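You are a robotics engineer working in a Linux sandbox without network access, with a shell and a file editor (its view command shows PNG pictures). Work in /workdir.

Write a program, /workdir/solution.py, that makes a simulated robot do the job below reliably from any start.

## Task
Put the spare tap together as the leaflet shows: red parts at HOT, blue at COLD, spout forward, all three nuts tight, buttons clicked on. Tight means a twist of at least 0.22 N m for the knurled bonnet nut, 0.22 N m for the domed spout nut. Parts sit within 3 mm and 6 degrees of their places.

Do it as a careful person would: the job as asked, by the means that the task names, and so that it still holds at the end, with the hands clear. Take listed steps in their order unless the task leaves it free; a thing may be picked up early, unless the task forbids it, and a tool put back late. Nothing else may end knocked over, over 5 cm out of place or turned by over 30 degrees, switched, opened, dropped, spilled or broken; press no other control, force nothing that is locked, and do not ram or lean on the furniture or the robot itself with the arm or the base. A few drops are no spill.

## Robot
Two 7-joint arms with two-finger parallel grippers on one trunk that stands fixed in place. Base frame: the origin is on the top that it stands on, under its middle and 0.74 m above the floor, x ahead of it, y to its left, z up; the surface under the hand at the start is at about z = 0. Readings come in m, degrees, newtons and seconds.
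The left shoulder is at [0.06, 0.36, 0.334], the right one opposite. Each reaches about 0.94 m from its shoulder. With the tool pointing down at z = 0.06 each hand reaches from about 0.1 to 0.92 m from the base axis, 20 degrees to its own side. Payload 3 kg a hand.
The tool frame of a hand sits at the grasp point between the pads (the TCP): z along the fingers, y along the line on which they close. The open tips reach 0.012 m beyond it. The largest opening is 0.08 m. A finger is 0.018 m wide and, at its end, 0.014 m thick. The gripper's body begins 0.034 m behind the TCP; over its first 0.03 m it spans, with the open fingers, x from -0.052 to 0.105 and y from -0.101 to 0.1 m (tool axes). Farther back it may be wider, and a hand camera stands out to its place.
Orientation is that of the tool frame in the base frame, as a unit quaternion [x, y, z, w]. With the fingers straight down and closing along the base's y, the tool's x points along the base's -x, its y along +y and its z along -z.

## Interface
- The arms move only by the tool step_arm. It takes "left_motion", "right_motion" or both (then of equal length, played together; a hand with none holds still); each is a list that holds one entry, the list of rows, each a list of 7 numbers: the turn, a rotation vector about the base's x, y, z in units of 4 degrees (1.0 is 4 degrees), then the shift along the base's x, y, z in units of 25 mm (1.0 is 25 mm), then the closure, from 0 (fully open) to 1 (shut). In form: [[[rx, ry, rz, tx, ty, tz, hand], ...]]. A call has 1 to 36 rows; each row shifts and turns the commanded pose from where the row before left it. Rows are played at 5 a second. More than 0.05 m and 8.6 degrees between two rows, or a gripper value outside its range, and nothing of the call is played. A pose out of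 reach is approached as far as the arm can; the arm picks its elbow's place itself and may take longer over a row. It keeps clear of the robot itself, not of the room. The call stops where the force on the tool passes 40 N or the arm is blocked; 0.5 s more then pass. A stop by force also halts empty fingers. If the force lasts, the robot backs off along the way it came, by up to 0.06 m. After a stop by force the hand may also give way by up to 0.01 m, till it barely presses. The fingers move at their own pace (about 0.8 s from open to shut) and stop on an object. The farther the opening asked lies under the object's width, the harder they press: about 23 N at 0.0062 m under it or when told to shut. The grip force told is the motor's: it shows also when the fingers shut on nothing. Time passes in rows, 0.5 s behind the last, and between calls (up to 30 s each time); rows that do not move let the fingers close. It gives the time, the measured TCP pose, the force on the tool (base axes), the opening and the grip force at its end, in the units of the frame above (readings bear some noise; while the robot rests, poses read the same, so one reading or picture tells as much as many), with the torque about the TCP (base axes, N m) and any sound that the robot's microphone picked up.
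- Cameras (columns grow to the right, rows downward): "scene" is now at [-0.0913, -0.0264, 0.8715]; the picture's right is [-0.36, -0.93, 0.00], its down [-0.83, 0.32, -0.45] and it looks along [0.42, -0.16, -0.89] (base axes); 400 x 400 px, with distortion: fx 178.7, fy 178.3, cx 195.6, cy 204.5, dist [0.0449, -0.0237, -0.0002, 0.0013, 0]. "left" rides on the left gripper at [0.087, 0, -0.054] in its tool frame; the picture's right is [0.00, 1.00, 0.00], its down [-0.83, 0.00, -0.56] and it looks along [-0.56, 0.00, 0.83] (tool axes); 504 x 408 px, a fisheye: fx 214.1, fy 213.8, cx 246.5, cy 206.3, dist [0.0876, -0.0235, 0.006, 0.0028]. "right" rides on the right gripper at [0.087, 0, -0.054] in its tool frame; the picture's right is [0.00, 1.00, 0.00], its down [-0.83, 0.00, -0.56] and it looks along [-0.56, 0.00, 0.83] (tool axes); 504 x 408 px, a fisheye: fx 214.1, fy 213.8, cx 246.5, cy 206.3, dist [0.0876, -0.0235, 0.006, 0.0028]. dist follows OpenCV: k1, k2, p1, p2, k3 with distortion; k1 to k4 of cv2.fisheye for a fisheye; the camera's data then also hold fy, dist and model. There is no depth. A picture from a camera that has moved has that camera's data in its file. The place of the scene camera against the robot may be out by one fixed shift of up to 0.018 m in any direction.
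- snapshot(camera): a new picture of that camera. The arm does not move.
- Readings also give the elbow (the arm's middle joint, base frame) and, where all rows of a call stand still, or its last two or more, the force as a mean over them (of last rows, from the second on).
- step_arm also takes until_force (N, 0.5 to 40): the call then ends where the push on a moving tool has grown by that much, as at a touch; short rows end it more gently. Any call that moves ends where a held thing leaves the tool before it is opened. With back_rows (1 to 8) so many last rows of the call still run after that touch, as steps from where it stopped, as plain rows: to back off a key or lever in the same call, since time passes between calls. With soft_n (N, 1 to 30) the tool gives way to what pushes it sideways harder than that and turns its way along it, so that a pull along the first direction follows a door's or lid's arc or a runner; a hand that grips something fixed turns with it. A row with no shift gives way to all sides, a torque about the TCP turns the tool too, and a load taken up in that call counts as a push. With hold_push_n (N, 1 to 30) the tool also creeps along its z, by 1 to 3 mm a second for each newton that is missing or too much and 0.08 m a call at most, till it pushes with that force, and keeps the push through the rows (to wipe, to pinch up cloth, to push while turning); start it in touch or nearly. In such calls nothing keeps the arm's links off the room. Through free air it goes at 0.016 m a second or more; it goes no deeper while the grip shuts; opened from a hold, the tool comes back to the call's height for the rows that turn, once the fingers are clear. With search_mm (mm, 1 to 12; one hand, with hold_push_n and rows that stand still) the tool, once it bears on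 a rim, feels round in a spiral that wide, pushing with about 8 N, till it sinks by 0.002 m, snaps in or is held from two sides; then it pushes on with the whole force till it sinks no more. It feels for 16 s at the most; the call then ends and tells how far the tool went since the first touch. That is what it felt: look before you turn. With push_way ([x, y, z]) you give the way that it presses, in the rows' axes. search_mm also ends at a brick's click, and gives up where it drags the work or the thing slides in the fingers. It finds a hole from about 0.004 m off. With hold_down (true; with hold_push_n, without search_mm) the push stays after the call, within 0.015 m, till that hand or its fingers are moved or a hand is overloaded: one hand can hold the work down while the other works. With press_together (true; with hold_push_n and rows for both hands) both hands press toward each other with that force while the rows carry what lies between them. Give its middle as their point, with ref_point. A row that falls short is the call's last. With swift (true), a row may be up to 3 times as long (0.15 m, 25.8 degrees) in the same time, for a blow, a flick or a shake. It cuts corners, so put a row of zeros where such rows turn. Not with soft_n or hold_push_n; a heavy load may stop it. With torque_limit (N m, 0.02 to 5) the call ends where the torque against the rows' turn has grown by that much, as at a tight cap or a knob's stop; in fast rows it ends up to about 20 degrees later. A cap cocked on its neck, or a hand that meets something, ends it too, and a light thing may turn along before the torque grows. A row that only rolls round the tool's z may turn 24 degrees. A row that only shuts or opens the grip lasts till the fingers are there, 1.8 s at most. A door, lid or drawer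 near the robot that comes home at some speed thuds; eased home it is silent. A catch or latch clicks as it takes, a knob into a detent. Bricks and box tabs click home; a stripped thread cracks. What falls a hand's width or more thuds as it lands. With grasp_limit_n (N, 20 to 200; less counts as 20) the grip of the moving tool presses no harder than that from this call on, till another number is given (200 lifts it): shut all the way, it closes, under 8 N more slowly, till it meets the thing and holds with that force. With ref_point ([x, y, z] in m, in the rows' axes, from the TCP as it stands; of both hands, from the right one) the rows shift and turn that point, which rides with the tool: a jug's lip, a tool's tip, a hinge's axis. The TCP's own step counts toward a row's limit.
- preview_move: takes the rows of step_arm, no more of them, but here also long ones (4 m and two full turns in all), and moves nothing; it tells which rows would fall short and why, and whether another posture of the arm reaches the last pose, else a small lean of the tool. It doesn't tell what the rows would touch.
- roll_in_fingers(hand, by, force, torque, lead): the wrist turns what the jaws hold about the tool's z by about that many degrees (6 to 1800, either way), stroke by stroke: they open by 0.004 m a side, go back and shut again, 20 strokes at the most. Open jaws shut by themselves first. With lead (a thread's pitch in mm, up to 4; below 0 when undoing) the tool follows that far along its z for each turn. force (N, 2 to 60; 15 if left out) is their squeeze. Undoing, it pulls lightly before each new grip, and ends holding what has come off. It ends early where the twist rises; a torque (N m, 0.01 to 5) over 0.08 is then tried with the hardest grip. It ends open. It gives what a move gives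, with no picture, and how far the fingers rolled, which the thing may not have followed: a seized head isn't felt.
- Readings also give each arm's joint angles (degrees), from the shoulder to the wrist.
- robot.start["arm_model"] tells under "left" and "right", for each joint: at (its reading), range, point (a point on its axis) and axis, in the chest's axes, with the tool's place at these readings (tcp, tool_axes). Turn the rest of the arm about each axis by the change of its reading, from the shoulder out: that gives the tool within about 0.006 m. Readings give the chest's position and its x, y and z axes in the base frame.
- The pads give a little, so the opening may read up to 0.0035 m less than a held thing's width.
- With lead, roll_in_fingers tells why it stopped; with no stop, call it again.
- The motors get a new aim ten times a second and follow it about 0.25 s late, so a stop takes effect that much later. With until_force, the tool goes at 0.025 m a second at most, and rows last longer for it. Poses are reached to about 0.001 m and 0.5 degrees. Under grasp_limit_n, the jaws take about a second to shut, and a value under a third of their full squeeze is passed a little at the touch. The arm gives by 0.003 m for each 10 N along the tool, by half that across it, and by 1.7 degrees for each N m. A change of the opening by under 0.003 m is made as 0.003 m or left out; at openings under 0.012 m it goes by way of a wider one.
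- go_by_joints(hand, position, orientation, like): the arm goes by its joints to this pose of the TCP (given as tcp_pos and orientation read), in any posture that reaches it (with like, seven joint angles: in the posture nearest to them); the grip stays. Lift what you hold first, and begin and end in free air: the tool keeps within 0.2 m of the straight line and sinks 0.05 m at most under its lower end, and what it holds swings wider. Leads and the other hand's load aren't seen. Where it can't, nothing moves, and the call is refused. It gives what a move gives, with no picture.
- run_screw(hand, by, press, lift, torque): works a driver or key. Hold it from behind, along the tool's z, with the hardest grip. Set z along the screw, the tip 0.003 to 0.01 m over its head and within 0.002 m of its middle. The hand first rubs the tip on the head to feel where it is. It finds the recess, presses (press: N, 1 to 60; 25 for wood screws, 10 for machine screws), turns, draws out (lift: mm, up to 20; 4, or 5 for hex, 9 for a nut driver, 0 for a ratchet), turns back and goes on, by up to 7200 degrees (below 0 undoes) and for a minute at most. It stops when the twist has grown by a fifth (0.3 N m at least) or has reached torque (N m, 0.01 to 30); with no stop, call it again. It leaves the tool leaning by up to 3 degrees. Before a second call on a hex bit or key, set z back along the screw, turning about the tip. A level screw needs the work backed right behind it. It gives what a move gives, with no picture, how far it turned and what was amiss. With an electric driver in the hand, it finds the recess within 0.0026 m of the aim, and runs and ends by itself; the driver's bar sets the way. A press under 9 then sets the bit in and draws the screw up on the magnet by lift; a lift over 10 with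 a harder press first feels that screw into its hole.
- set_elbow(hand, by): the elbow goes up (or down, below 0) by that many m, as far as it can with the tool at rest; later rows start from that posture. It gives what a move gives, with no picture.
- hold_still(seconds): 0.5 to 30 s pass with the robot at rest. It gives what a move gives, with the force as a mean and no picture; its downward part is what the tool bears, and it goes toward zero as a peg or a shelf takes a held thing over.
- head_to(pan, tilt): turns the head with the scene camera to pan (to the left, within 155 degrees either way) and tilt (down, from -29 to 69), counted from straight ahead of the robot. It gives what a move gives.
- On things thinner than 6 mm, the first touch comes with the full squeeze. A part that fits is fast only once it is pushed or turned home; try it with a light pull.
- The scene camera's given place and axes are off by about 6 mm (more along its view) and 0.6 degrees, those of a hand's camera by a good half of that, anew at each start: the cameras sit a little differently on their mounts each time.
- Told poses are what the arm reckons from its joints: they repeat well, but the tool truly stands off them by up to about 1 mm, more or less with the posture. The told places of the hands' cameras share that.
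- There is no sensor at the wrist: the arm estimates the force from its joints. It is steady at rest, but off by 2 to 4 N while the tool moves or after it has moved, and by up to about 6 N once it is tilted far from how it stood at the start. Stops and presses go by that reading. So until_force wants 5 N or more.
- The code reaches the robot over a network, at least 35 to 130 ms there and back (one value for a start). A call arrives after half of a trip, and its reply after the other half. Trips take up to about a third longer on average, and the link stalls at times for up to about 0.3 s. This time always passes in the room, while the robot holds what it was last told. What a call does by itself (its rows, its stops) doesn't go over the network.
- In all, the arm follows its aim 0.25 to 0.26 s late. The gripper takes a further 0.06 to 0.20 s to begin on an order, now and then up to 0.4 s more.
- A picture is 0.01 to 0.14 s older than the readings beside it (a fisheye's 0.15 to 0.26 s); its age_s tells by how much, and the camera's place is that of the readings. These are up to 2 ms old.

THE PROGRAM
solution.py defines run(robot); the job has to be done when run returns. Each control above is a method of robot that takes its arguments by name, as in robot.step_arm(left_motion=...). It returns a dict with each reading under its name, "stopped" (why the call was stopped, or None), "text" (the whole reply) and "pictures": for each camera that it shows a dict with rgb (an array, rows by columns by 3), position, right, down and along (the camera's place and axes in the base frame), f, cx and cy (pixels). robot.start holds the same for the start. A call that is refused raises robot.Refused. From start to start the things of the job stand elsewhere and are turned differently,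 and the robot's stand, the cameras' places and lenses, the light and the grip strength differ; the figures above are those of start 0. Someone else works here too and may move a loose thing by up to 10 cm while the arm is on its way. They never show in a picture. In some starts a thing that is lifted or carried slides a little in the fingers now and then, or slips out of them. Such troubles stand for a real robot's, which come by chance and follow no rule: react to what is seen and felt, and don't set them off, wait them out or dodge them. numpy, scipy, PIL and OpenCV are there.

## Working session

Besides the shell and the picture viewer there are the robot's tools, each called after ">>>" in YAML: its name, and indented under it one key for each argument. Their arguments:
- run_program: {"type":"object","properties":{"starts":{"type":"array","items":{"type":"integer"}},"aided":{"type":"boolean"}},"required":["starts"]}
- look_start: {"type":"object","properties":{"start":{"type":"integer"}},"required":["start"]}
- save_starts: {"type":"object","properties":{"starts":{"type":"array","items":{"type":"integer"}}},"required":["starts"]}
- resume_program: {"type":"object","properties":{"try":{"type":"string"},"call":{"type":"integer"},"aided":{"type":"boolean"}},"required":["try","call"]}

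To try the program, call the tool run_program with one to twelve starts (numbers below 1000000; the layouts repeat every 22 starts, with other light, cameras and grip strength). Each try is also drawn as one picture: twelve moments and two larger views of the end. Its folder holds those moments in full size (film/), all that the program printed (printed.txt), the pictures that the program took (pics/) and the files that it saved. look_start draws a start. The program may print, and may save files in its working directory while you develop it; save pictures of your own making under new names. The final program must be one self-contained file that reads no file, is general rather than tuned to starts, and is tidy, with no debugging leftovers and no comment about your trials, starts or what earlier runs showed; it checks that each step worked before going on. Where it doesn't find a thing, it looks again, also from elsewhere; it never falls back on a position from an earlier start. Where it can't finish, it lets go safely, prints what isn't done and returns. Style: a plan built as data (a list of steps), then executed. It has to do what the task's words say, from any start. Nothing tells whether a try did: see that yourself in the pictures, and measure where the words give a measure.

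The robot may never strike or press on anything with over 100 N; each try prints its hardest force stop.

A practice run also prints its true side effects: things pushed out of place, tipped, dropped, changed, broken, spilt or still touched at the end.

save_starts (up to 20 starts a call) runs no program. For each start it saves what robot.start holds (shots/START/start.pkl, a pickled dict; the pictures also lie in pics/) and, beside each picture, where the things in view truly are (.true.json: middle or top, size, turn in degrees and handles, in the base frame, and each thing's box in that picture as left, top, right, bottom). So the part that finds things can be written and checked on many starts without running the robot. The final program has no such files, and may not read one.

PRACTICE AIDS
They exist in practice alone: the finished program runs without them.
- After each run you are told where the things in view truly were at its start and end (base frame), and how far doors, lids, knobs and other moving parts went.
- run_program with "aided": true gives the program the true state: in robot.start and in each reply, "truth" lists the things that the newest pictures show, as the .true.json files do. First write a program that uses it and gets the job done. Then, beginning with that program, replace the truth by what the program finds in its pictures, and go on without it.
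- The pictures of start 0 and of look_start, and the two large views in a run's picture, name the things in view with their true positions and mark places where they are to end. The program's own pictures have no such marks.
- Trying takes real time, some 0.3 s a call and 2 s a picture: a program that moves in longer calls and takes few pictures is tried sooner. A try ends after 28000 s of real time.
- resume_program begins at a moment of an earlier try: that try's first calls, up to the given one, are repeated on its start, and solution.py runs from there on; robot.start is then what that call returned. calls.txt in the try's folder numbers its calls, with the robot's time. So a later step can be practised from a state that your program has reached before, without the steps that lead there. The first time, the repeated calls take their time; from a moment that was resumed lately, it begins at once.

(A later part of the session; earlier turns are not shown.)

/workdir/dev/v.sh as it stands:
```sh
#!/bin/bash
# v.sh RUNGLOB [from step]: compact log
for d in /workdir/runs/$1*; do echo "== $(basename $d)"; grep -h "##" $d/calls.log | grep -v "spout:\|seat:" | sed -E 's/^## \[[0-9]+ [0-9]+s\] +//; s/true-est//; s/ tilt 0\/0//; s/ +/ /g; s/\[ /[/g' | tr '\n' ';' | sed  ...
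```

```bash
cd /workdir; for s in 88 90 91 92 95 96; do echo == $s; dev/u.sh 055_start$s | cut -c1-700 | grep -i "trouble\|shove\|aside\|traced\|examined\|NOTHOME\|PRESS" | cut -c1-400; done; cat dev/t82.py; cat dev/u.sh
```

```text
== 88
0 rubber seat at HOT;close bearing ring [274 -252] right lean20 0.98 [-0.3 -0.2 0. ];set aside bearing ring [328 -572 0.];close rubber seat [202 -261] right lean40 0.89 [0.1 0.5 0. ];c10 unsuited;set aside rubber seat [328 -28 0.];close rubber seat [328 -28] right lean0 0.90 [-0.2 0.5 0. ];port [0. -0.4];foot 0.0 [-3.2 1.2 1.7] ;done [0.1 -0.4 0. ];
1 rubber seat at COLD;close rubber seat [482 -47] right lean25 0.68 [-0.6 -0.1 0. ];c31 SHOVE unsuited;scan [511 -46 5.3];examined rubber seat 0.90 [507 -47 5.3] -> 0.85 [-0.3 0.4 0. ];close rubber seat [506 -47] right lean15 0.91 [-0.8 0.3 0. ];c11 ;port [-0.1 1.1];foot -0.0 [-2. 0.3 2.9] ;done [0.1 -0.9 0. ];
12 spout on the post;close spout [236 -548] right lean21 0.68 [-1.5 0.1 -0.3] tilt 16/15 yaw 159/161;c11 unsuited;scan [280 -620 20];set aside spout [212 -580 2.7];close spout [212 -580] right lean11 1.18 [-1.5 -1.1 1.7] tilt 11/11 yaw 60/61;foot -0.0 [-2.7 1.3 1. ];
== 90
0 rubber seat at HOT;close bearing ring [323 -171] right lean0 0.97 [0.1 -0.8 0. ];set aside bearing ring [328 -12 0.];close rubber seat [434 88 ] right lean0 None;scan [434 88 5.3];close rubber seat [371 65] right lean0 0.90 [0. -0.9 0. ];port [0. -0.2];foot 0.0 [-0.6 1.8 1.4] ;done [0. 0.2 0. ];
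10 diverter on the post;close diverter [254 -301] right lean30 0.89 [0.6 0.1 0. ];c9 unsuited;set aside diverter [360 -556 0.];close diverter [360 -556] right lean0 0.79 [-0.2 0. 0. ];port [0.1 0.1];foot 0.3 [-0.7 -0.3 2.7] ;done [-0.1 -0.1 0. ];
11 bearing ring on the post;close bearing ring [170 -305] right lean45 0.98 [-0.6 0.2 0. ];c8 SHOVE unsuited;scan [242 -286 3.5];examined bearing ring 0.98 [234 -288 3.5] -> 0.90 [0.5 0. 0. ];close bearing ring [328 -12] right lean0 0.97 [0.1 -1.5 0. ];port [0.2 0.7];foot 0.0 [-0.6 2.8 1.4] ;done [-0.2 -0.7 -0. ];
12 spout on the post;close bearing ring [234 -288 ] right lean30 0.98 [0.7 -0.7 0. ];set aside bearing ring [361 -572 0. ];close spout [266 -558] right lean28 0.53 [0.2 0.7 1.5] tilt 13/14 yaw 175/175;c13 unsuited;scan [344 -636 20];set aside spout [276 -596 2.6];close spout [276 -596] right lean12 0.96 [-0.7 -0.6 1.1] tilt 11/11 yaw 60/60;foot -1.0 [-1.1 -0.1 -0.3];
14 bearing ring on the post;examined bearing ring 0.94 [360 -572 3.5] -> 0.92 [0.7 -0. 0. ];close bearing ring [360 -573 ] right lean0 0.97 [0.5 -0.1 0. ];port [-0.1 -0.4];foot 2.1 [-1.2 0. 3.4] ;done [0.2 0.3 1. ] tilt 2/0;
== 91
0 rubber seat at HOT;close bearing ring [210 -293] right lean40 0.98 [-0.1 0.8 0. ];c9 unsuited;set aside bearing ring [280 -604 0.];close bearing ring [274 -192] right lean10 0.98 [1.3 -0.5 0. ];set aside bearing ring [328 -108 0. ];close rubber seat [495 -180] right lean0 0.75 [-0.1 -0.6 0. ];c49 ;port [-0.4 0.7];foot -0.0 [0.8 -0.6 1.4] ;done [-0.6 -0.6 0. ];
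1 rubber seat at COLD;close rubber seat [144 -204] left lean15 0.84 [0.2 0.6 0. ];c9 unsuited;set aside rubber seat [168 68 0.];close rubber seat [168 68] right lean0 0.83 [0.8 0.4 0. ];port [-0.3 0. ];foot 0.0 [-1. 0.1 -0.1] ;done [0.2 1.1 0. ];
10 diverter on the post;close diverter [382 -217] right lean50 0.86 [1.1 -0.1 0. ];c14 unsuited;set aside diverter [328 -28 0.];close diverter [328 -28] right lean0 0.86 [1.8 0.5 0. ];port [0.5 0.4];foot 0.5 [0.8 0.1 -1. ] ;done [0.5 -0.3 0. ];
== 92
0 rubber seat at HOT;close bearing ring [333 -123] right lean0 0.97 [-0.3 -0.2 0. ];set aside bearing ring [328 195 0. ];close rubber seat [394 84] right lean0 0.90 [0.2 -0.6 0. ];port [0.1 0.1];foot 0.0 [1.3 -1.2 -1.1] ;done [-0. -0.3 0. ];
6 knob at HOT;close knob [92 22] right lean50 0.76 [-0.1 0.2 0. ];c22 unsuited;TROUBLE the right arm was stopped: stopped in row 15 (right hand): the  t @set_aside>try_go>follow;scan [312 116 82];traced knob [312 116 67] [(0.86, array([357, 15, 14]), False), (0.7, array([320, 126, 14]), False)] truly [(array([357, 16, 16]), 0), (array([320, 126, 16]), 0)] ;
6 knob at HOT;examined knob 0.86 [357 15 15 ] -> 0.81 [-0.1 0.4 0. ];close knob [357 15] right lean0 0.75 [-0.3 0.5 0. ];port [0. 0.];foot 0.2 [0.6 -0.9 2. ] ;done [0.1 -0.2 -0. ];
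7 knob at COLD;examined knob 0.70 [320 126 15 ] -> 0.58 [-0.3 -0.6 0. ];close knob [320 126] right lean0 0.56 [-1.2 -1.7 0. ];TROUBLE the right arm was stopped: stopped in row 8 (right hand): the  th @come_over>try_go>follow;scan [402 6.7 161];traced knob [402 6.8 146] [(0.79, array([374, 57, 14]), False)] truly [(array([440, -48, 86]), 0), (array([375, 57, 16]), 0)] ;
7 knob at COLD;examined knob 0.79 [374 57 15 ] -> 0.75 [0.6 -0.4 0. ];close knob [374 57] right lean0 0.67 [-0.1 0.1 0. ];port [0. 0.];foot 0.2 [0.1 -0.3 0.9] ;done [1.1 -0.2 -0. ];
== 95
0 rubber seat at HOT;close bearing ring [312 -223] right lean10 0.97 [-0.7 -0.8 0. ];set aside bearing ring [312 -572 0.];close bearing ring [244 -205] right lean20 0.98 [-0.1 0.1 0. ];set aside bearing ring [328 -44 0.];close rubber seat [282 108] right lean0 0.91 [0.8 0.3 0. ];port [-0.5 0.4];foot -0.0 [0.4 -0.9 1.4] ;done [-0. 0.6 0. ];
12 spout on the post;close spout [192 -308] right lean32 0.97 [-1. -1.1 -0.1] tilt 5/5 yaw 48/48;c15 unsuited;scan [312 -572 21];set aside spout [233 -572 1.4];close spout [233 -572] right lean11 0.71 [0.4 -0.5 1.7] tilt 11/11 yaw 90/90;foot -1.3 [3.4 -3.3 1. ];
== 96
1 rubber seat at COLD;close rubber seat [195 -294] right lean40 0.63 [0. -0.7 0. ];c12 unsuited;set aside rubber seat [328 -556 0.];close rubber seat [328 -556] right lean0 0.90 [0.4 -0.4 0. ];port [-0.1 -0.2];foot -0.0 [-0.2 -0.1 0. ] ;done [1.6 -0.1 0. ];
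12 spout on the post;close spout [395 -450] right lean0 0.62 [1.3 -0.2 1.1] tilt 61/67 yaw -152/193;TROUBLE the hand met something over the spout @fetch>take>come_down;
12 spout on the post;close spout [394 -449] right lean32 0.48 [0.3 0.6 -0.2] tilt 61/64 yaw -151/193;c25 unsuited;passed left station 39 roll -104;passed right station 124 roll -4;scan [376 148 24];set aside spout [309 109 1.9];close spout [309 109 ] right lean10 0.54 [0.7 1.8 -0.2] tilt 11/10 yaw 120/120;foot -0.0 [0.6 -0.1 -0.1];
import pickle,glob,numpy as np,re
def load(d):
    out=[]
    with open(d+'/shots.pkl','rb') as f:
        while True:
            try: c=pickle.load(f); c.pop('rgb'); out.append(c)
            except EOFError: return out
for d in sorted(glob.glob('/workdir/runs/05[01]*')):
    S=load(d); line=[]
    gf=[int(x) for x in re.findall(r'torque_limit.*gf(\d+)',open(d+'/calls.log').read())]
    for step,key in ((4,'bonnet'),(5,'bonnet'),(15,'domed')):
        pre=[c for c in S if c['step']==step and c['held'] and c['tag'] in('sight_port',)]
        if not pre: continue
        c=pre[-1]; T=[t for t in c['truth'] if key in t['name']]
        if not T: continue
        t0=min(T,key=lambda t:np.linalg.norm(np.array(t['centre'])-c['p']))
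        post=[t for e in S if e['n']>c['n'] and not (e['held'] and e['step']==step) for t in e['truth'] if key in t['name'] and np.linalg.norm(np.array(t['centre'][:2])-t0['centre'][:2])<.02]
        if post: line.append('%.0f'%((t0['yaw']-post[-1]['yaw'])%360))
    print(d[-11:],'gf',int(np.median(gf)) if gf else None,line)
#!/bin/bash
# compact log, repeats dropped
/workdir/dev/v.sh "$@" | sed -E 's/held [^;]*;//g; s/moved \[[^]]*\] //g; s/ @ [^;]*>([a-z_<>]+>[a-z_]+>[a-z_]+);/ @\1;/g' | python3 -c "
import sys,re
for l in sys.stdin:
    out=[];seen={}
    for p in l.strip().split(';'):
        p=re.sub(r'(-?\d\d+)\.\d?',r'\1',p)
        if p.startswith('TROUBLE'):
            seen[p]=seen.get(p,0)+1
            if seen[p]>1: continue
        if p.startswith('scan') and out and out[-1].startswith('scan'): out[-1]=re.sub(r'\+\d+$','',out[-1])+'+%d'%(int((re.findall(r'\+(\d+)$',out[-1]) or [0])[0])+1); continue
        out.append(p)
    print(';'.join(out))
"
```

View /workdir/runs/055_start92/film.png

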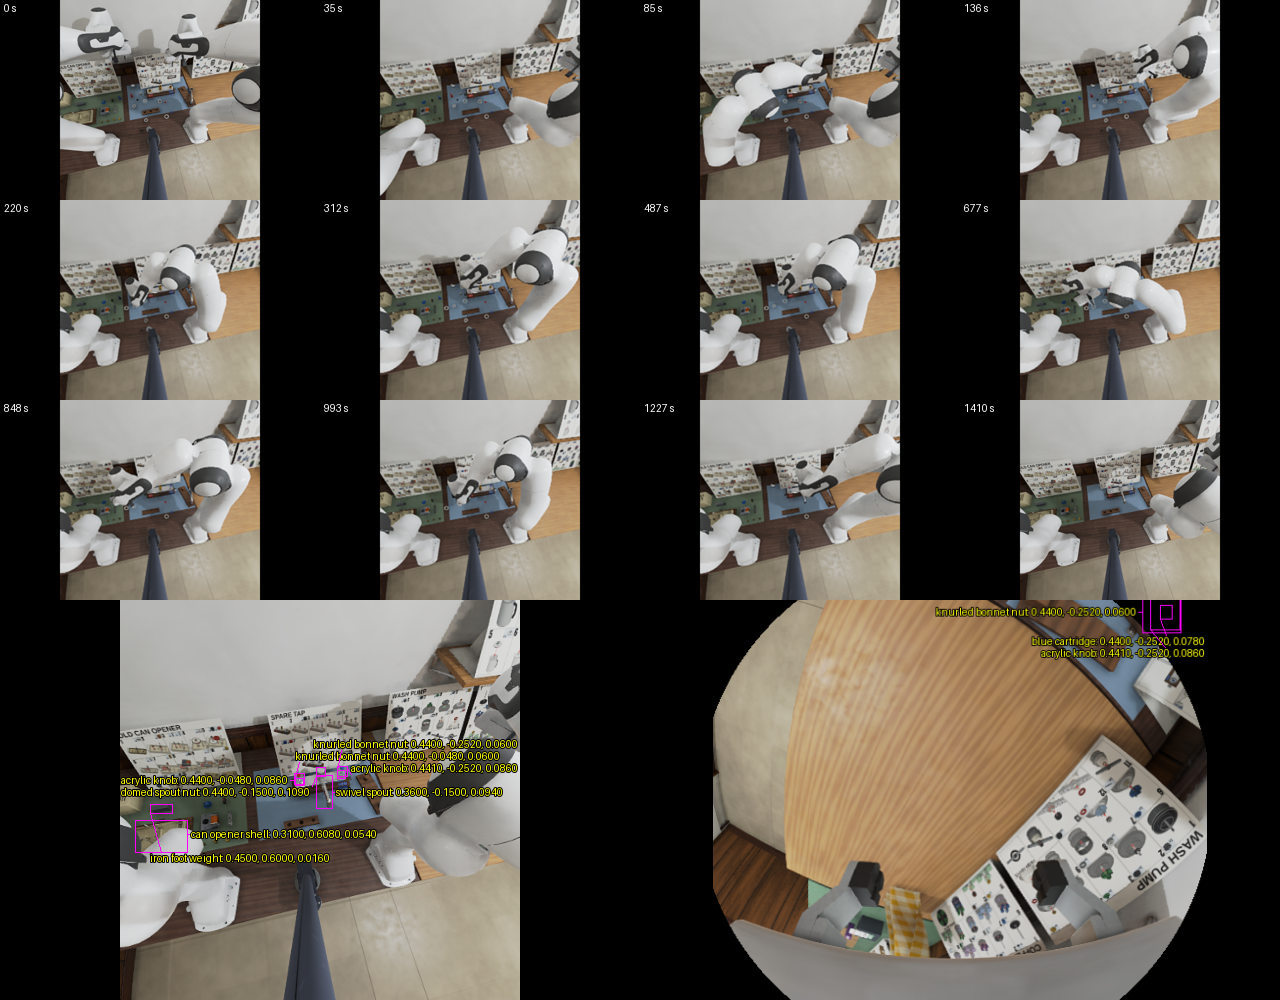

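```bash
cd /workdir/dev; sed -i "s#runs/05\[01\]\*#runs/'+__import__('sys').argv[1]+'*#" t82.py; python t82.py 055
```

```text
055_start88 gf 22 ['17', '13', '12']
055_start90 gf 26 ['16', '17', '17']
055_start91 gf 28 ['17', '15', '16']
055_start92 gf 26 ['15', '19', '289']
055_start95 gf 35 ['19', '19', '281']
055_start96 gf 33 ['16', '17', '15']
```

>>> run_program:
  starts: [97,102,106,101,99,98]
  aided: true

```text
start 97: the program ran to its end; ended at 1513 s after 979 calls; force stops 1, the hardest at 40 N; side effects: none; picture: runs/056_start97/film.png
truly, at the start (base frame, m): rubber valve seat middle [0.449, 0.056, 0.006], turned 38.0 degrees; red cartridge middle [0.161, 0.018, 0.03], turned 41.0 degrees; acrylic knob middle [0.396, -0.023, 0.016], turned 72.0 degrees; rubber valve seat middle [0.309, -0.184, 0.006], turned -160.0 degrees; blue cartridge middle [0.057, 0.066, 0.03], turned -18.0 degrees; acrylic knob middle [0.332, 0.13, 0.016], turned -125.0 degrees; spray diverter middle [0.143, -0.192, 0.017], turned 47.0 degrees; nylon bearing ring middle [0.06, -0.11, 0.004], turned 87.0 degrees; nylon bearing ring middle [0.089, -0.207, 0.004], turned 7.0 degrees; swivel spout middle [0.316, -0.44, 0.052], turned -98.0 degrees; knurled bonnet nut middle [0.328, 0.011, 0.008], turned 122.0 degrees; red index button middle [0.237, -0.323, 0.005], turned -25.0 degrees; knurled bonnet nut middle [0.261, 0.035, 0.008], turned -155.0 degrees; blue index button middle [0.23, -0.284, 0.005], turned -95.0 degrees; domed spout nut middle [0.303, -0.072, 0.013], turned -150.0 degrees; spout rest middle [0.301, -0.457, 0.023], turned -115.0 degrees
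truly, at the end (base frame, m): acrylic knob middle [0.39, -0.352, 0.086], turned 6.0 degrees; acrylic knob middle [0.39, -0.148, 0.086], turned -143.0 degrees; nylon bearing ring middle [0.391, -0.25, 0.092], turned 36.0 degrees; nylon bearing ring middle [0.39, -0.25, 0.054], turned -17.0 degrees; swivel spout middle [0.31, -0.248, 0.094], turned -92.0 degrees; knurled bonnet nut middle [0.39, -0.352, 0.06], turned 150.0 degrees; knurled bonnet nut middle [0.39, -0.148, 0.06], turned -64.0 degrees; blue index button middle [0.39, -0.352, 0.107], turned -92.0 degrees; domed spout nut middle [0.39, -0.25, 0.109], turned -70.0 degrees; motor rotor middle [0.26, 0.707, 0.046], turned -90.0 degrees; can opener shell middle [0.26, 0.508, 0.054], turned -90.0 degrees; spout rest middle [0.301, -0.457, 0.023], turned -115.0 degrees; iron foot weight middle [0.4, 0.5, 0.016], turned 0.0 degrees
Trouble: the red button at HOT does not go in.
The tap is assembled.
[979 1513s] end

start 102: the program ran to its end; ended at 1325 s after 838 calls; force stops 0; side effects: none; picture: runs/056_start102/film.png
truly, at the start (base frame, m): rubber valve seat middle [0.623, -0.014, 0.006], turned -40.0 degrees; red cartridge middle [0.492, -0.211, 0.03], turned 74.0 degrees; acrylic knob middle [0.059, -0.171, 0.016], turned -80.0 degrees; rubber valve seat middle [0.254, -0.436, 0.006], turned 92.0 degrees; blue cartridge middle [0.328, -0.28, 0.03], turned 168.0 degrees; acrylic knob middle [0.437, -0.083, 0.016], turned -107.0 degrees; spray diverter middle [0.445, 0.023, 0.017], turned 23.0 degrees; nylon bearing ring middle [0.198, -0.343, 0.004], turned 49.0 degrees; nylon bearing ring middle [0.33, -0.201, 0.004], turned -54.0 degrees; swivel spout middle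 [0.317, -0.575, 0.033], turned -34.0 degrees; knurled bonnet nut middle [0.247, -0.041, 0.008], turned -95.0 degrees; red index button middle [0.351, -0.411, 0.005], turned -176.0 degrees; knurled bonnet nut middle [0.323, -0.026, 0.008], turned -100.0 degrees; blue index button middle [0.263, -0.33, 0.005], turned 152.0 degrees; domed spout nut middle [0.355, -0.123, 0.013], turned -168.0 degrees; spout rest middle [0.371, -0.528, 0.023], turned -87.0 degrees
truly, at the end (base frame, m): rubber valve seat middle [0.441, -0.402, 0.042], turned -71.0 degrees; red cartridge middle [0.44, -0.198, 0.078], turned 107.0 degrees; acrylic knob middle [0.44, -0.198, 0.086], turned -17.0 degrees; rubber valve seat middle [0.44, -0.198, 0.042], turned 168.0 degrees; blue cartridge middle [0.44, -0.402, 0.078], turned 171.0 degrees; acrylic knob middle [0.441, -0.402, 0.086], turned -134.0 degrees; spray diverter middle [0.44, -0.301, 0.097], turned -14.0 degrees; nylon bearing ring middle [0.44, -0.3, 0.054], turned 143.0 degrees; nylon bearing ring middle [0.44, -0.3, 0.092], turned -105.0 degrees; swivel spout middle [0.36, -0.297, 0.094], turned -92.0 degrees; knurled bonnet nut middle [0.44, -0.402, 0.06], turned -50.0 degrees; red index button middle [0.44, -0.198, 0.107], turned -144.0 degrees; knurled bonnet nut middle [0.44, -0.198, 0.06], turned 0.0 degrees; blue index button middle [0.44, -0.402, 0.107], turned 165.0 degrees; domed spout nut middle [0.44, -0.3, 0.109], turned -103.0 degrees; motor rotor middle [0.31, 0.657, 0.046], turned -90.0 degrees
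Trouble: the hand has no room for the knob at HOT.
The tap is assembled.
[838 1325s] end

start 106: the program ran to its end; ended at 1527 s after 890 calls; force stops 0; side effects: none; picture: runs/056_start106/film.png
truly, at the start (base frame, m): rubber valve seat middle [0.278, -0.308, 0.006], turned -13.0 degrees; red cartridge middle [0.355, -0.183, 0.03], turned 156.0 degrees; acrylic knob middle [0.344, -0.025, 0.016], turned -88.0 degrees; rubber valve seat middle [0.14, -0.154, 0.006], turned 135.0 degrees; blue cartridge middle [0.143, 0.028, 0.03], turned -38.0 degrees; acrylic knob middle [0.341, 0.107, 0.016], turned -140.0 degrees; spray diverter middle [0.49, -0.343, 0.017], turned 16.0 degrees; nylon bearing ring middle [0.256, -0.202, 0.004], turned 125.0 degrees; nylon bearing ring middle [0.173, -0.362, 0.004], turned 154.0 degrees; swivel spout middle [0.324, -0.376, 0.024], turned 84.0 degrees; knurled bonnet nut middle [0.123, 0.112, 0.008], turned 109.0 degrees; red index button middle [0.32, -0.251, 0.005], turned -48.0 degrees; knurled bonnet nut middle [0.198, 0.077, 0.008], turned 111.0 degrees; blue index button middle [0.317, -0.303, 0.005], turned 170.0 degrees; domed spout nut middle [0.415, 0.117, 0.013], turned 177.0 degrees; spout rest middle [0.354, -0.44, 0.023], turned -100.0 degrees
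truly, at the end (base frame, m): acrylic knob middle [0.44, -0.098, 0.086], turned -105.0 degrees; blue cartridge middle [0.44, -0.302, 0.078], turned -125.0 degrees; acrylic knob middle [0.44, -0.302, 0.086], turned 174.0 degrees; spray diverter middle [0.44, -0.411, 0.007], turned 80.0 degrees; nylon bearing ring middle [0.407, 0.036, 0.004], turned 125.0 degrees; nylon bearing ring middle [0.173, -0.362, 0.004], turned 154.0 degrees; swivel spout middle [0.324, -0.376, 0.024], turned 84.0 degrees; knurled bonnet nut middle [0.44, -0.302, 0.06], turned 148.0 degrees; blue index button middle [0.44, -0.302, 0.107], turned 174.0 degrees; domed spout nut middle [0.415, 0.117, 0.013], turned 177.0 degrees; can opener shell middle [0.31, 0.558, 0.054], turned -90.0 degrees; iron foot weight middle [0.45, 0.55, 0.016], turned 0.0 degrees; spout rest middle [0.354, -0.44, 0.023], turned -100.0 degrees
Trouble: the right arm was stopped: stopped in row 12 (right hand): the held thing left the tool; the commanded pose is now the measured one.
Trouble: no arm finds a way to the diverter.
Trouble: no arm finds a way to the diverter.
Trouble: no arm finds a way to the diverter.
Trouble: no arm finds a way to the diverter.
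Trouble: no arm finds a way to the diverter.
Trouble: no arm finds a way to the diverter.
Not done: diverter on the post.
Not done: bearing ring on the post.
Not done: spout on the post.
Not done: spout facing forward.
Not done: bearing ring on the post.
Not done: domed nut on the post.
Not done: spout facing forward.
[890 1527s] end

start 101: the program ran to its end; ended at 660 s after 374 calls; force stops 0; side effects: none; picture: runs/056_start101/film.png
truly, at the start (base frame, m): rubber valve seat middle [0.469, 0.042, 0.006], turned 37.0 degrees; red cartridge middle [0.146, -0.22, 0.03], turned -28.0 degrees; acrylic knob middle [0.392, 0.036, 0.016], turned -90.0 degrees; rubber valve seat middle [0.142, -0.268, 0.006], turned -132.0 degrees; blue cartridge middle [0.169, 0.026, 0.03], turned 51.0 degrees; acrylic knob middle [0.234, 0.074, 0.016], turned 110.0 degrees; spray diverter middle [0.341, -0.022, 0.017], turned -141.0 degrees; nylon bearing ring middle [0.139, -0.039, 0.004], turned -77.0 degrees; nylon bearing ring middle [0.203, -0.208, 0.004], turned 71.0 degrees; swivel spout middle [0.233, -0.406, 0.027], turned -9.0 degrees; knurled bonnet nut middle [0.115, 0.086, 0.008], turned -7.0 degrees; red index button middle [0.337, -0.299, 0.005], turned -4.0 degrees; knurled bonnet nut middle [0.309, 0.041, 0.008], turned -34.0 degrees; blue index button middle [0.379, -0.284, 0.005], turned 66.0 degrees; domed spout nut middle [0.505, 0.097, 0.013], turned 119.0 degrees; tap leaflet middle [0.625, -0.187, 0.133], turned -90.0 degrees
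truly, at the end (base frame, m): red cartridge middle [0.329, -0.557, 0.03], turned -30.0 degrees; acrylic knob middle [0.392, 0.036, 0.016], turned -90.0 degrees; rubber valve seat middle [0.142, -0.268, 0.006], turned -132.0 degrees; blue cartridge middle [0.169, 0.026, 0.03], turned 51.0 degrees; acrylic knob middle [0.234, 0.074, 0.016], turned 110.0 degrees; spray diverter middle [0.341, -0.022, 0.017], turned -141.0 degrees; nylon bearing ring middle [0.139, -0.039, 0.004], turned -77.0 degrees; nylon bearing ring middle [0.344, 0.116, 0.004], turned 71.0 degrees; swivel spout middle [0.233, -0.406, 0.027], turned -9.0 degrees; knurled bonnet nut middle [0.115, 0.086, 0.008], turned -7.0 degrees; red index button middle [0.337, -0.299, 0.005], turned -4.0 degrees; knurled bonnet nut middle [0.309, 0.041, 0.008], turned -34.0 degrees; blue index button middle [0.329, -0.108, 0.005], turned 67.0 degrees; domed spout nut middle [0.505, 0.097, 0.013], turned 119.0 degrees; spout rest middle [0.288, -0.432, 0.023], turned -92.0 degrees; cartridge holder middle [0.25, -0.07, 0.007], turned -90.0 degrees
Trouble: the hand met something over the blue button.
Trouble: the rubber seat is not between the fingers as it should be.
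Trouble: the left arm finds no clear way back.
Trouble: the left arm finds no clear way back.
Trouble: the left arm finds no clear way back.
Trouble: the left arm finds no clear way back.
Trouble: the left arm finds no clear way back.
Trouble: the left arm finds no clear way back.
Trouble: the left arm finds no clear way back.
Trouble: the left arm finds no clear way back.
Trouble: the left arm finds no clear way back.
Trouble: the left arm finds no clear way back.
Trouble: the left arm finds no clear way back.
Trouble: the left arm finds no clear way back.
Trouble: the left arm finds no clear way back.
Not done: rubber seat at COLD.
Not done: red cartridge at HOT.
Not done: blue cartridge at COLD.
Not done: bonnet nut at HOT.
Not done: bonnet nut at COLD.
Not done: knob at HOT.
Not done: knob at COLD.
Not done: red button at HOT.
Not done: blue button at COLD.
Not done: diverter on the post.
Not done: bearing ring on the post.
Not done: spout on the post.
Not done: spout facing forward.
Not done: bearing ring on the post.
Not done: domed nut on the post.
Not done: spout facing forward.
[374 660s] end

start 99: the program ran to its end; ended at 1801 s after 1156 calls; force stops 1, the hardest at 40 N; side effects: none; picture: runs/056_start99/film.png
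truly, at the start (base frame, m): rubber valve seat middle [0.434, -0.147, 0.006], turned -47.0 degrees; red cartridge middle [0.156, -0.242, 0.03], turned -147.0 degrees; acrylic knob middle [0.342, -0.374, 0.016], turned -34.0 degrees; rubber valve seat middle [0.305, -0.247, 0.006], turned 49.0 degrees; blue cartridge middle [0.132, -0.188, 0.03], turned -69.0 degrees; acrylic knob middle [0.536, -0.096, 0.016], turned 73.0 degrees; spray diverter middle [0.391, -0.225, 0.017], turned 127.0 degrees; nylon bearing ring middle [0.19, -0.463, 0.004], turned -129.0 degrees; nylon bearing ring middle [0.364, -0.512, 0.004], turned -110.0 degrees; swivel spout middle [0.243, -0.549, 0.016], turned 96.0 degrees; knurled bonnet nut middle [0.278, -0.146, 0.008], turned 12.0 degrees; red index button middle [0.271, -0.496, 0.005], turned 12.0 degrees; knurled bonnet nut middle [0.203, -0.081, 0.008], turned -50.0 degrees; blue index button middle [0.296, -0.554, 0.005], turned -151.0 degrees; domed spout nut middle [0.426, 0.013, 0.013], turned -149.0 degrees; tap leaflet middle [0.6, -0.396, 0.133], turned -87.0 degrees
truly, at the end (base frame, m): acrylic knob middle [0.44, -0.502, 0.086], turned -41.0 degrees; blue cartridge middle [0.44, -0.502, 0.078], turned -127.0 degrees; acrylic knob middle [0.44, -0.298, 0.086], turned 57.0 degrees; nylon bearing ring middle [0.44, -0.4, 0.054], turned -174.0 degrees; nylon bearing ring middle [0.441, -0.4, 0.092], turned -87.0 degrees; swivel spout middle [0.36, -0.4, 0.094], turned -91.0 degrees; knurled bonnet nut middle [0.44, -0.502, 0.06], turned 122.0 degrees; red index button middle [0.44, -0.298, 0.107], turned 65.0 degrees; knurled bonnet nut middle [0.44, -0.298, 0.06], turned 16.0 degrees; blue index button middle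 [0.44, -0.502, 0.107], turned -168.0 degrees; domed spout nut middle [0.44, -0.4, 0.109], turned -83.0 degrees; motor rotor middle [0.31, 0.557, 0.046], turned -90.0 degrees; spout rest middle [0.317, -0.642, 0.023], turned -89.0 degrees; shaft holder middle [0.31, 0.605, 0.01], turned -90.0 degrees; large drive gear middle [0.395, 0.56, 0.009], turned -90.0 degrees
Trouble: the left hand finds no bare spot for the red cartridge.
Trouble: the bearing ring on the post does not go in.
The tap is assembled.
[1156 1801s] end

start 98: the program ran to its end; ended at 1564 s after 1031 calls; force stops 0; side effects: none; picture: runs/056_start98/film.png
truly, at the start (base frame, m): rubber valve seat middle [0.445, -0.006, 0.006], turned 133.0 degrees; red cartridge middle [0.291, -0.215, 0.03], turned 122.0 degrees; acrylic knob middle [0.326, -0.052, 0.016], turned -61.0 degrees; rubber valve seat middle [0.291, -0.324, 0.006], turned 58.0 degrees; blue cartridge middle [0.311, 0.168, 0.03], turned 94.0 degrees; acrylic knob middle [0.215, -0.216, 0.016], turned 112.0 degrees; spray diverter middle [0.47, 0.108, 0.017], turned 38.0 degrees; nylon bearing ring middle [0.195, -0.377, 0.004], turned 180.0 degrees; nylon bearing ring middle [0.223, -0.299, 0.004], turned 22.0 degrees; swivel spout middle [0.344, -0.344, 0.016], turned -97.0 degrees; knurled bonnet nut middle [0.059, -0.124, 0.008], turned 117.0 degrees; red index button middle [0.332, -0.148, 0.005], turned 145.0 degrees; knurled bonnet nut middle [0.272, 0.08, 0.008], turned 20.0 degrees; blue index button middle [0.342, -0.276, 0.005], turned -83.0 degrees; domed spout nut middle [0.362, 0.057, 0.013], turned 135.0 degrees; tap leaflet middle [0.632, -0.236, 0.133], turned -89.0 degrees
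truly, at the end (base frame, m): acrylic knob middle [0.441, -0.302, 0.086], turned -107.0 degrees; blue cartridge middle [0.441, -0.302, 0.078], turned 37.0 degrees; acrylic knob middle [0.44, -0.098, 0.086], turned 124.0 degrees; swivel spout middle [0.36, -0.198, 0.094], turned -92.0 degrees; knurled bonnet nut middle [0.44, -0.098, 0.06], turned -137.0 degrees; knurled bonnet nut middle [0.44, -0.302, 0.06], turned 38.0 degrees; blue index button middle [0.44, -0.302, 0.107], turned -59.0 degrees; domed spout nut middle [0.44, -0.2, 0.109], turned -36.0 degrees; can opener shell middle [0.31, 0.558, 0.054], turned -90.0 degrees; shaft holder middle [0.31, 0.805, 0.01], turned -90.0 degrees; large drive gear middle [0.395, 0.76, 0.009], turned -90.0 degrees; iron foot weight middle [0.45, 0.55, 0.016], turned 0.0 degrees; spout rest middle [0.347, -0.446, 0.023], turned -89.0 degrees
Trouble: the bearing ring on the post does not go in.
The tap is assembled.
[1031 1564s] end
```

```bash
cd /workdir; dev/u.sh 056_start101 | cut -c1-1200 | head -4; echo; dev/u.sh 056_start106 10 | cut -c1-900; for s in 97 102 99 98; do echo == $s; dev/u.sh 056_start$s | cut -c1-900 | grep -i "trouble" | cut -c1-700; done; cd dev; python t82.py 056
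```

```text
== 056_start101
tap [440 -200 0. ] 0.03 [array([-1.6, -1.7, -5.9, 0.7, -0.1, 4.6]), array([0.8, -0.4, -0.1, -4.4, -0.2, -2.3])];scan [379 -284 4.6];
0 rubber seat at HOT;close blue button [379 -284] right lean7 None;scan [379 -284 4.6];close blue button [379 -284 ] right lean10 None;TROUBLE the hand met something over the blue button @move_aside>take>come_down;
0 rubber seat at HOT;close blue button [379 -284 ] right lean7 0.71 [0.3 0.5 0. ];c8 ;set aside blue button [328 -108 0.];close bearing ring [203 -208] right lean30 0.98 [0.1 -0.3 0. ];set aside bearing ring [344 116 0. ];close rubber seat [469 42 ] right lean0 0.90 [-0.4 -0.3 0. ];port [0.1 0.2];foot 0.0 [-0.6 0.7 0.8] ;done [-0.4 -0.2 0. ];

== 056_start106
10 diverter on the post;close diverter [408 -556] right lean0 0.81 [-0.3 0.8 0. ];TROUBLE the right arm was stopped: stopped in row 12 (right hand): the  t @come_over>try_go>follow;scan [464 -302 147];examined diverter 0.46 [444 -404 14] -> 0.73 [0.7 -0.7 -0.2] tilt 90/90;traced diverter [464 -302 133] [(0.76, array([428, -146, 57]), True), (0.73, array([442, -411, 7.]), True)] truly [(array([440, -411, 7.]), 90)] ;
10 diverter on the post;examined diverter 0.76 [428 -145 57] -> 0.76 [8.9 -266 -50] tilt 90/90;close diverter [414 -149] right lean15 None;scan [428 -145 57];TROUBLE no arm finds a way to the diverter @fetch>take>come_down;
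10 diverter on the post;TROUBLE no arm finds a way to the diverter @fetch>take>come_down;
10 diverter on the post;scan [440 -97 75]+2;examined diverter 0.51 [443 -405 14] -> 0.74 [0.9 -0.8 -0.2] tilt 90/90;TROUBLE no arm finds a way to the diverter @fetch>take>come_down;
10 diverter on the post;TROUBLE no arm finds a way to the diverter @fetch>take>come_down;
10 diverter on the post;examined diverter 0.37 [440 -278 57] -> None;scan [723 -412 14];examined diverter 0.54 [723 -412 14] -> None;examined diverter 0.50 [443 -406 14] -> 0.76 [0.3 -0.4 -0.2] tilt 90/90;TROUBLE no arm finds a way to the diverter @fetch>take>come_down;
10 diverter on the post;TROUBLE no arm finds a way to the diverter @fetch>take>come_down;end;

== 97
8 red button at HOT;close red button [237 -322] right lean28 0.90 [1.7 -0.2 0. ];c18 ;port [0. 0.];TROUBLE the red button at HOT does not go in @ carry_out>lower;set aside red button [376 -28 0.];
== 102
6 knob at HOT;close knob [59 -170] right lean30 0.91 [-0.8 -0.7 0. ];c9 ;TROUBLE the hand has no room for the knob at HOT @ carry_out>come_over;set aside knob [312 -28 0.];
== 99
2 red cartridge at HOT;close red cartridge [156 -242] left lean30 0.89 [-0.3 -0. 0. ];c11 unsuited;TROUBLE the left hand finds no bare spot for the red cartridge @ carry_out>fetch>set_aside;set aside red cartridge [168 68 0.];
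14 bearing ring on the post;close bearing ring [364 -511] right lean22 0.80 [1.1 -0.7 0. ];c12 ;port [0.2 1. ];TROUBLE the bearing ring on the post does not go in @ carry_out>lower;set aside bearing ring [344 -188 0.];
== 98
11 bearing ring on the post;close bearing ring [193 -378] right lean45 0.95 [0.8 0.8 0. ];c39 unsuited;set aside bearing ring [328 -652 0.];close bearing ring [222 -299] right lean30 0.98 [0.4 -0.2 0. ];c10 ;port [0.7 0.6];TROUBLE the bearing ring on the post does not go in @ carry_out>lower;set aside bearing ring [440 36 0.];
56_start101 gf None []
56_start102 gf 29 ['17', '17', '18']
56_start106 gf 24 ['17', '15']
056_start97 gf 20 ['12', '15', '14']
056_start98 gf 30 ['18', '15', '286']
056_start99 gf 32 ['17', '16', '17']
```

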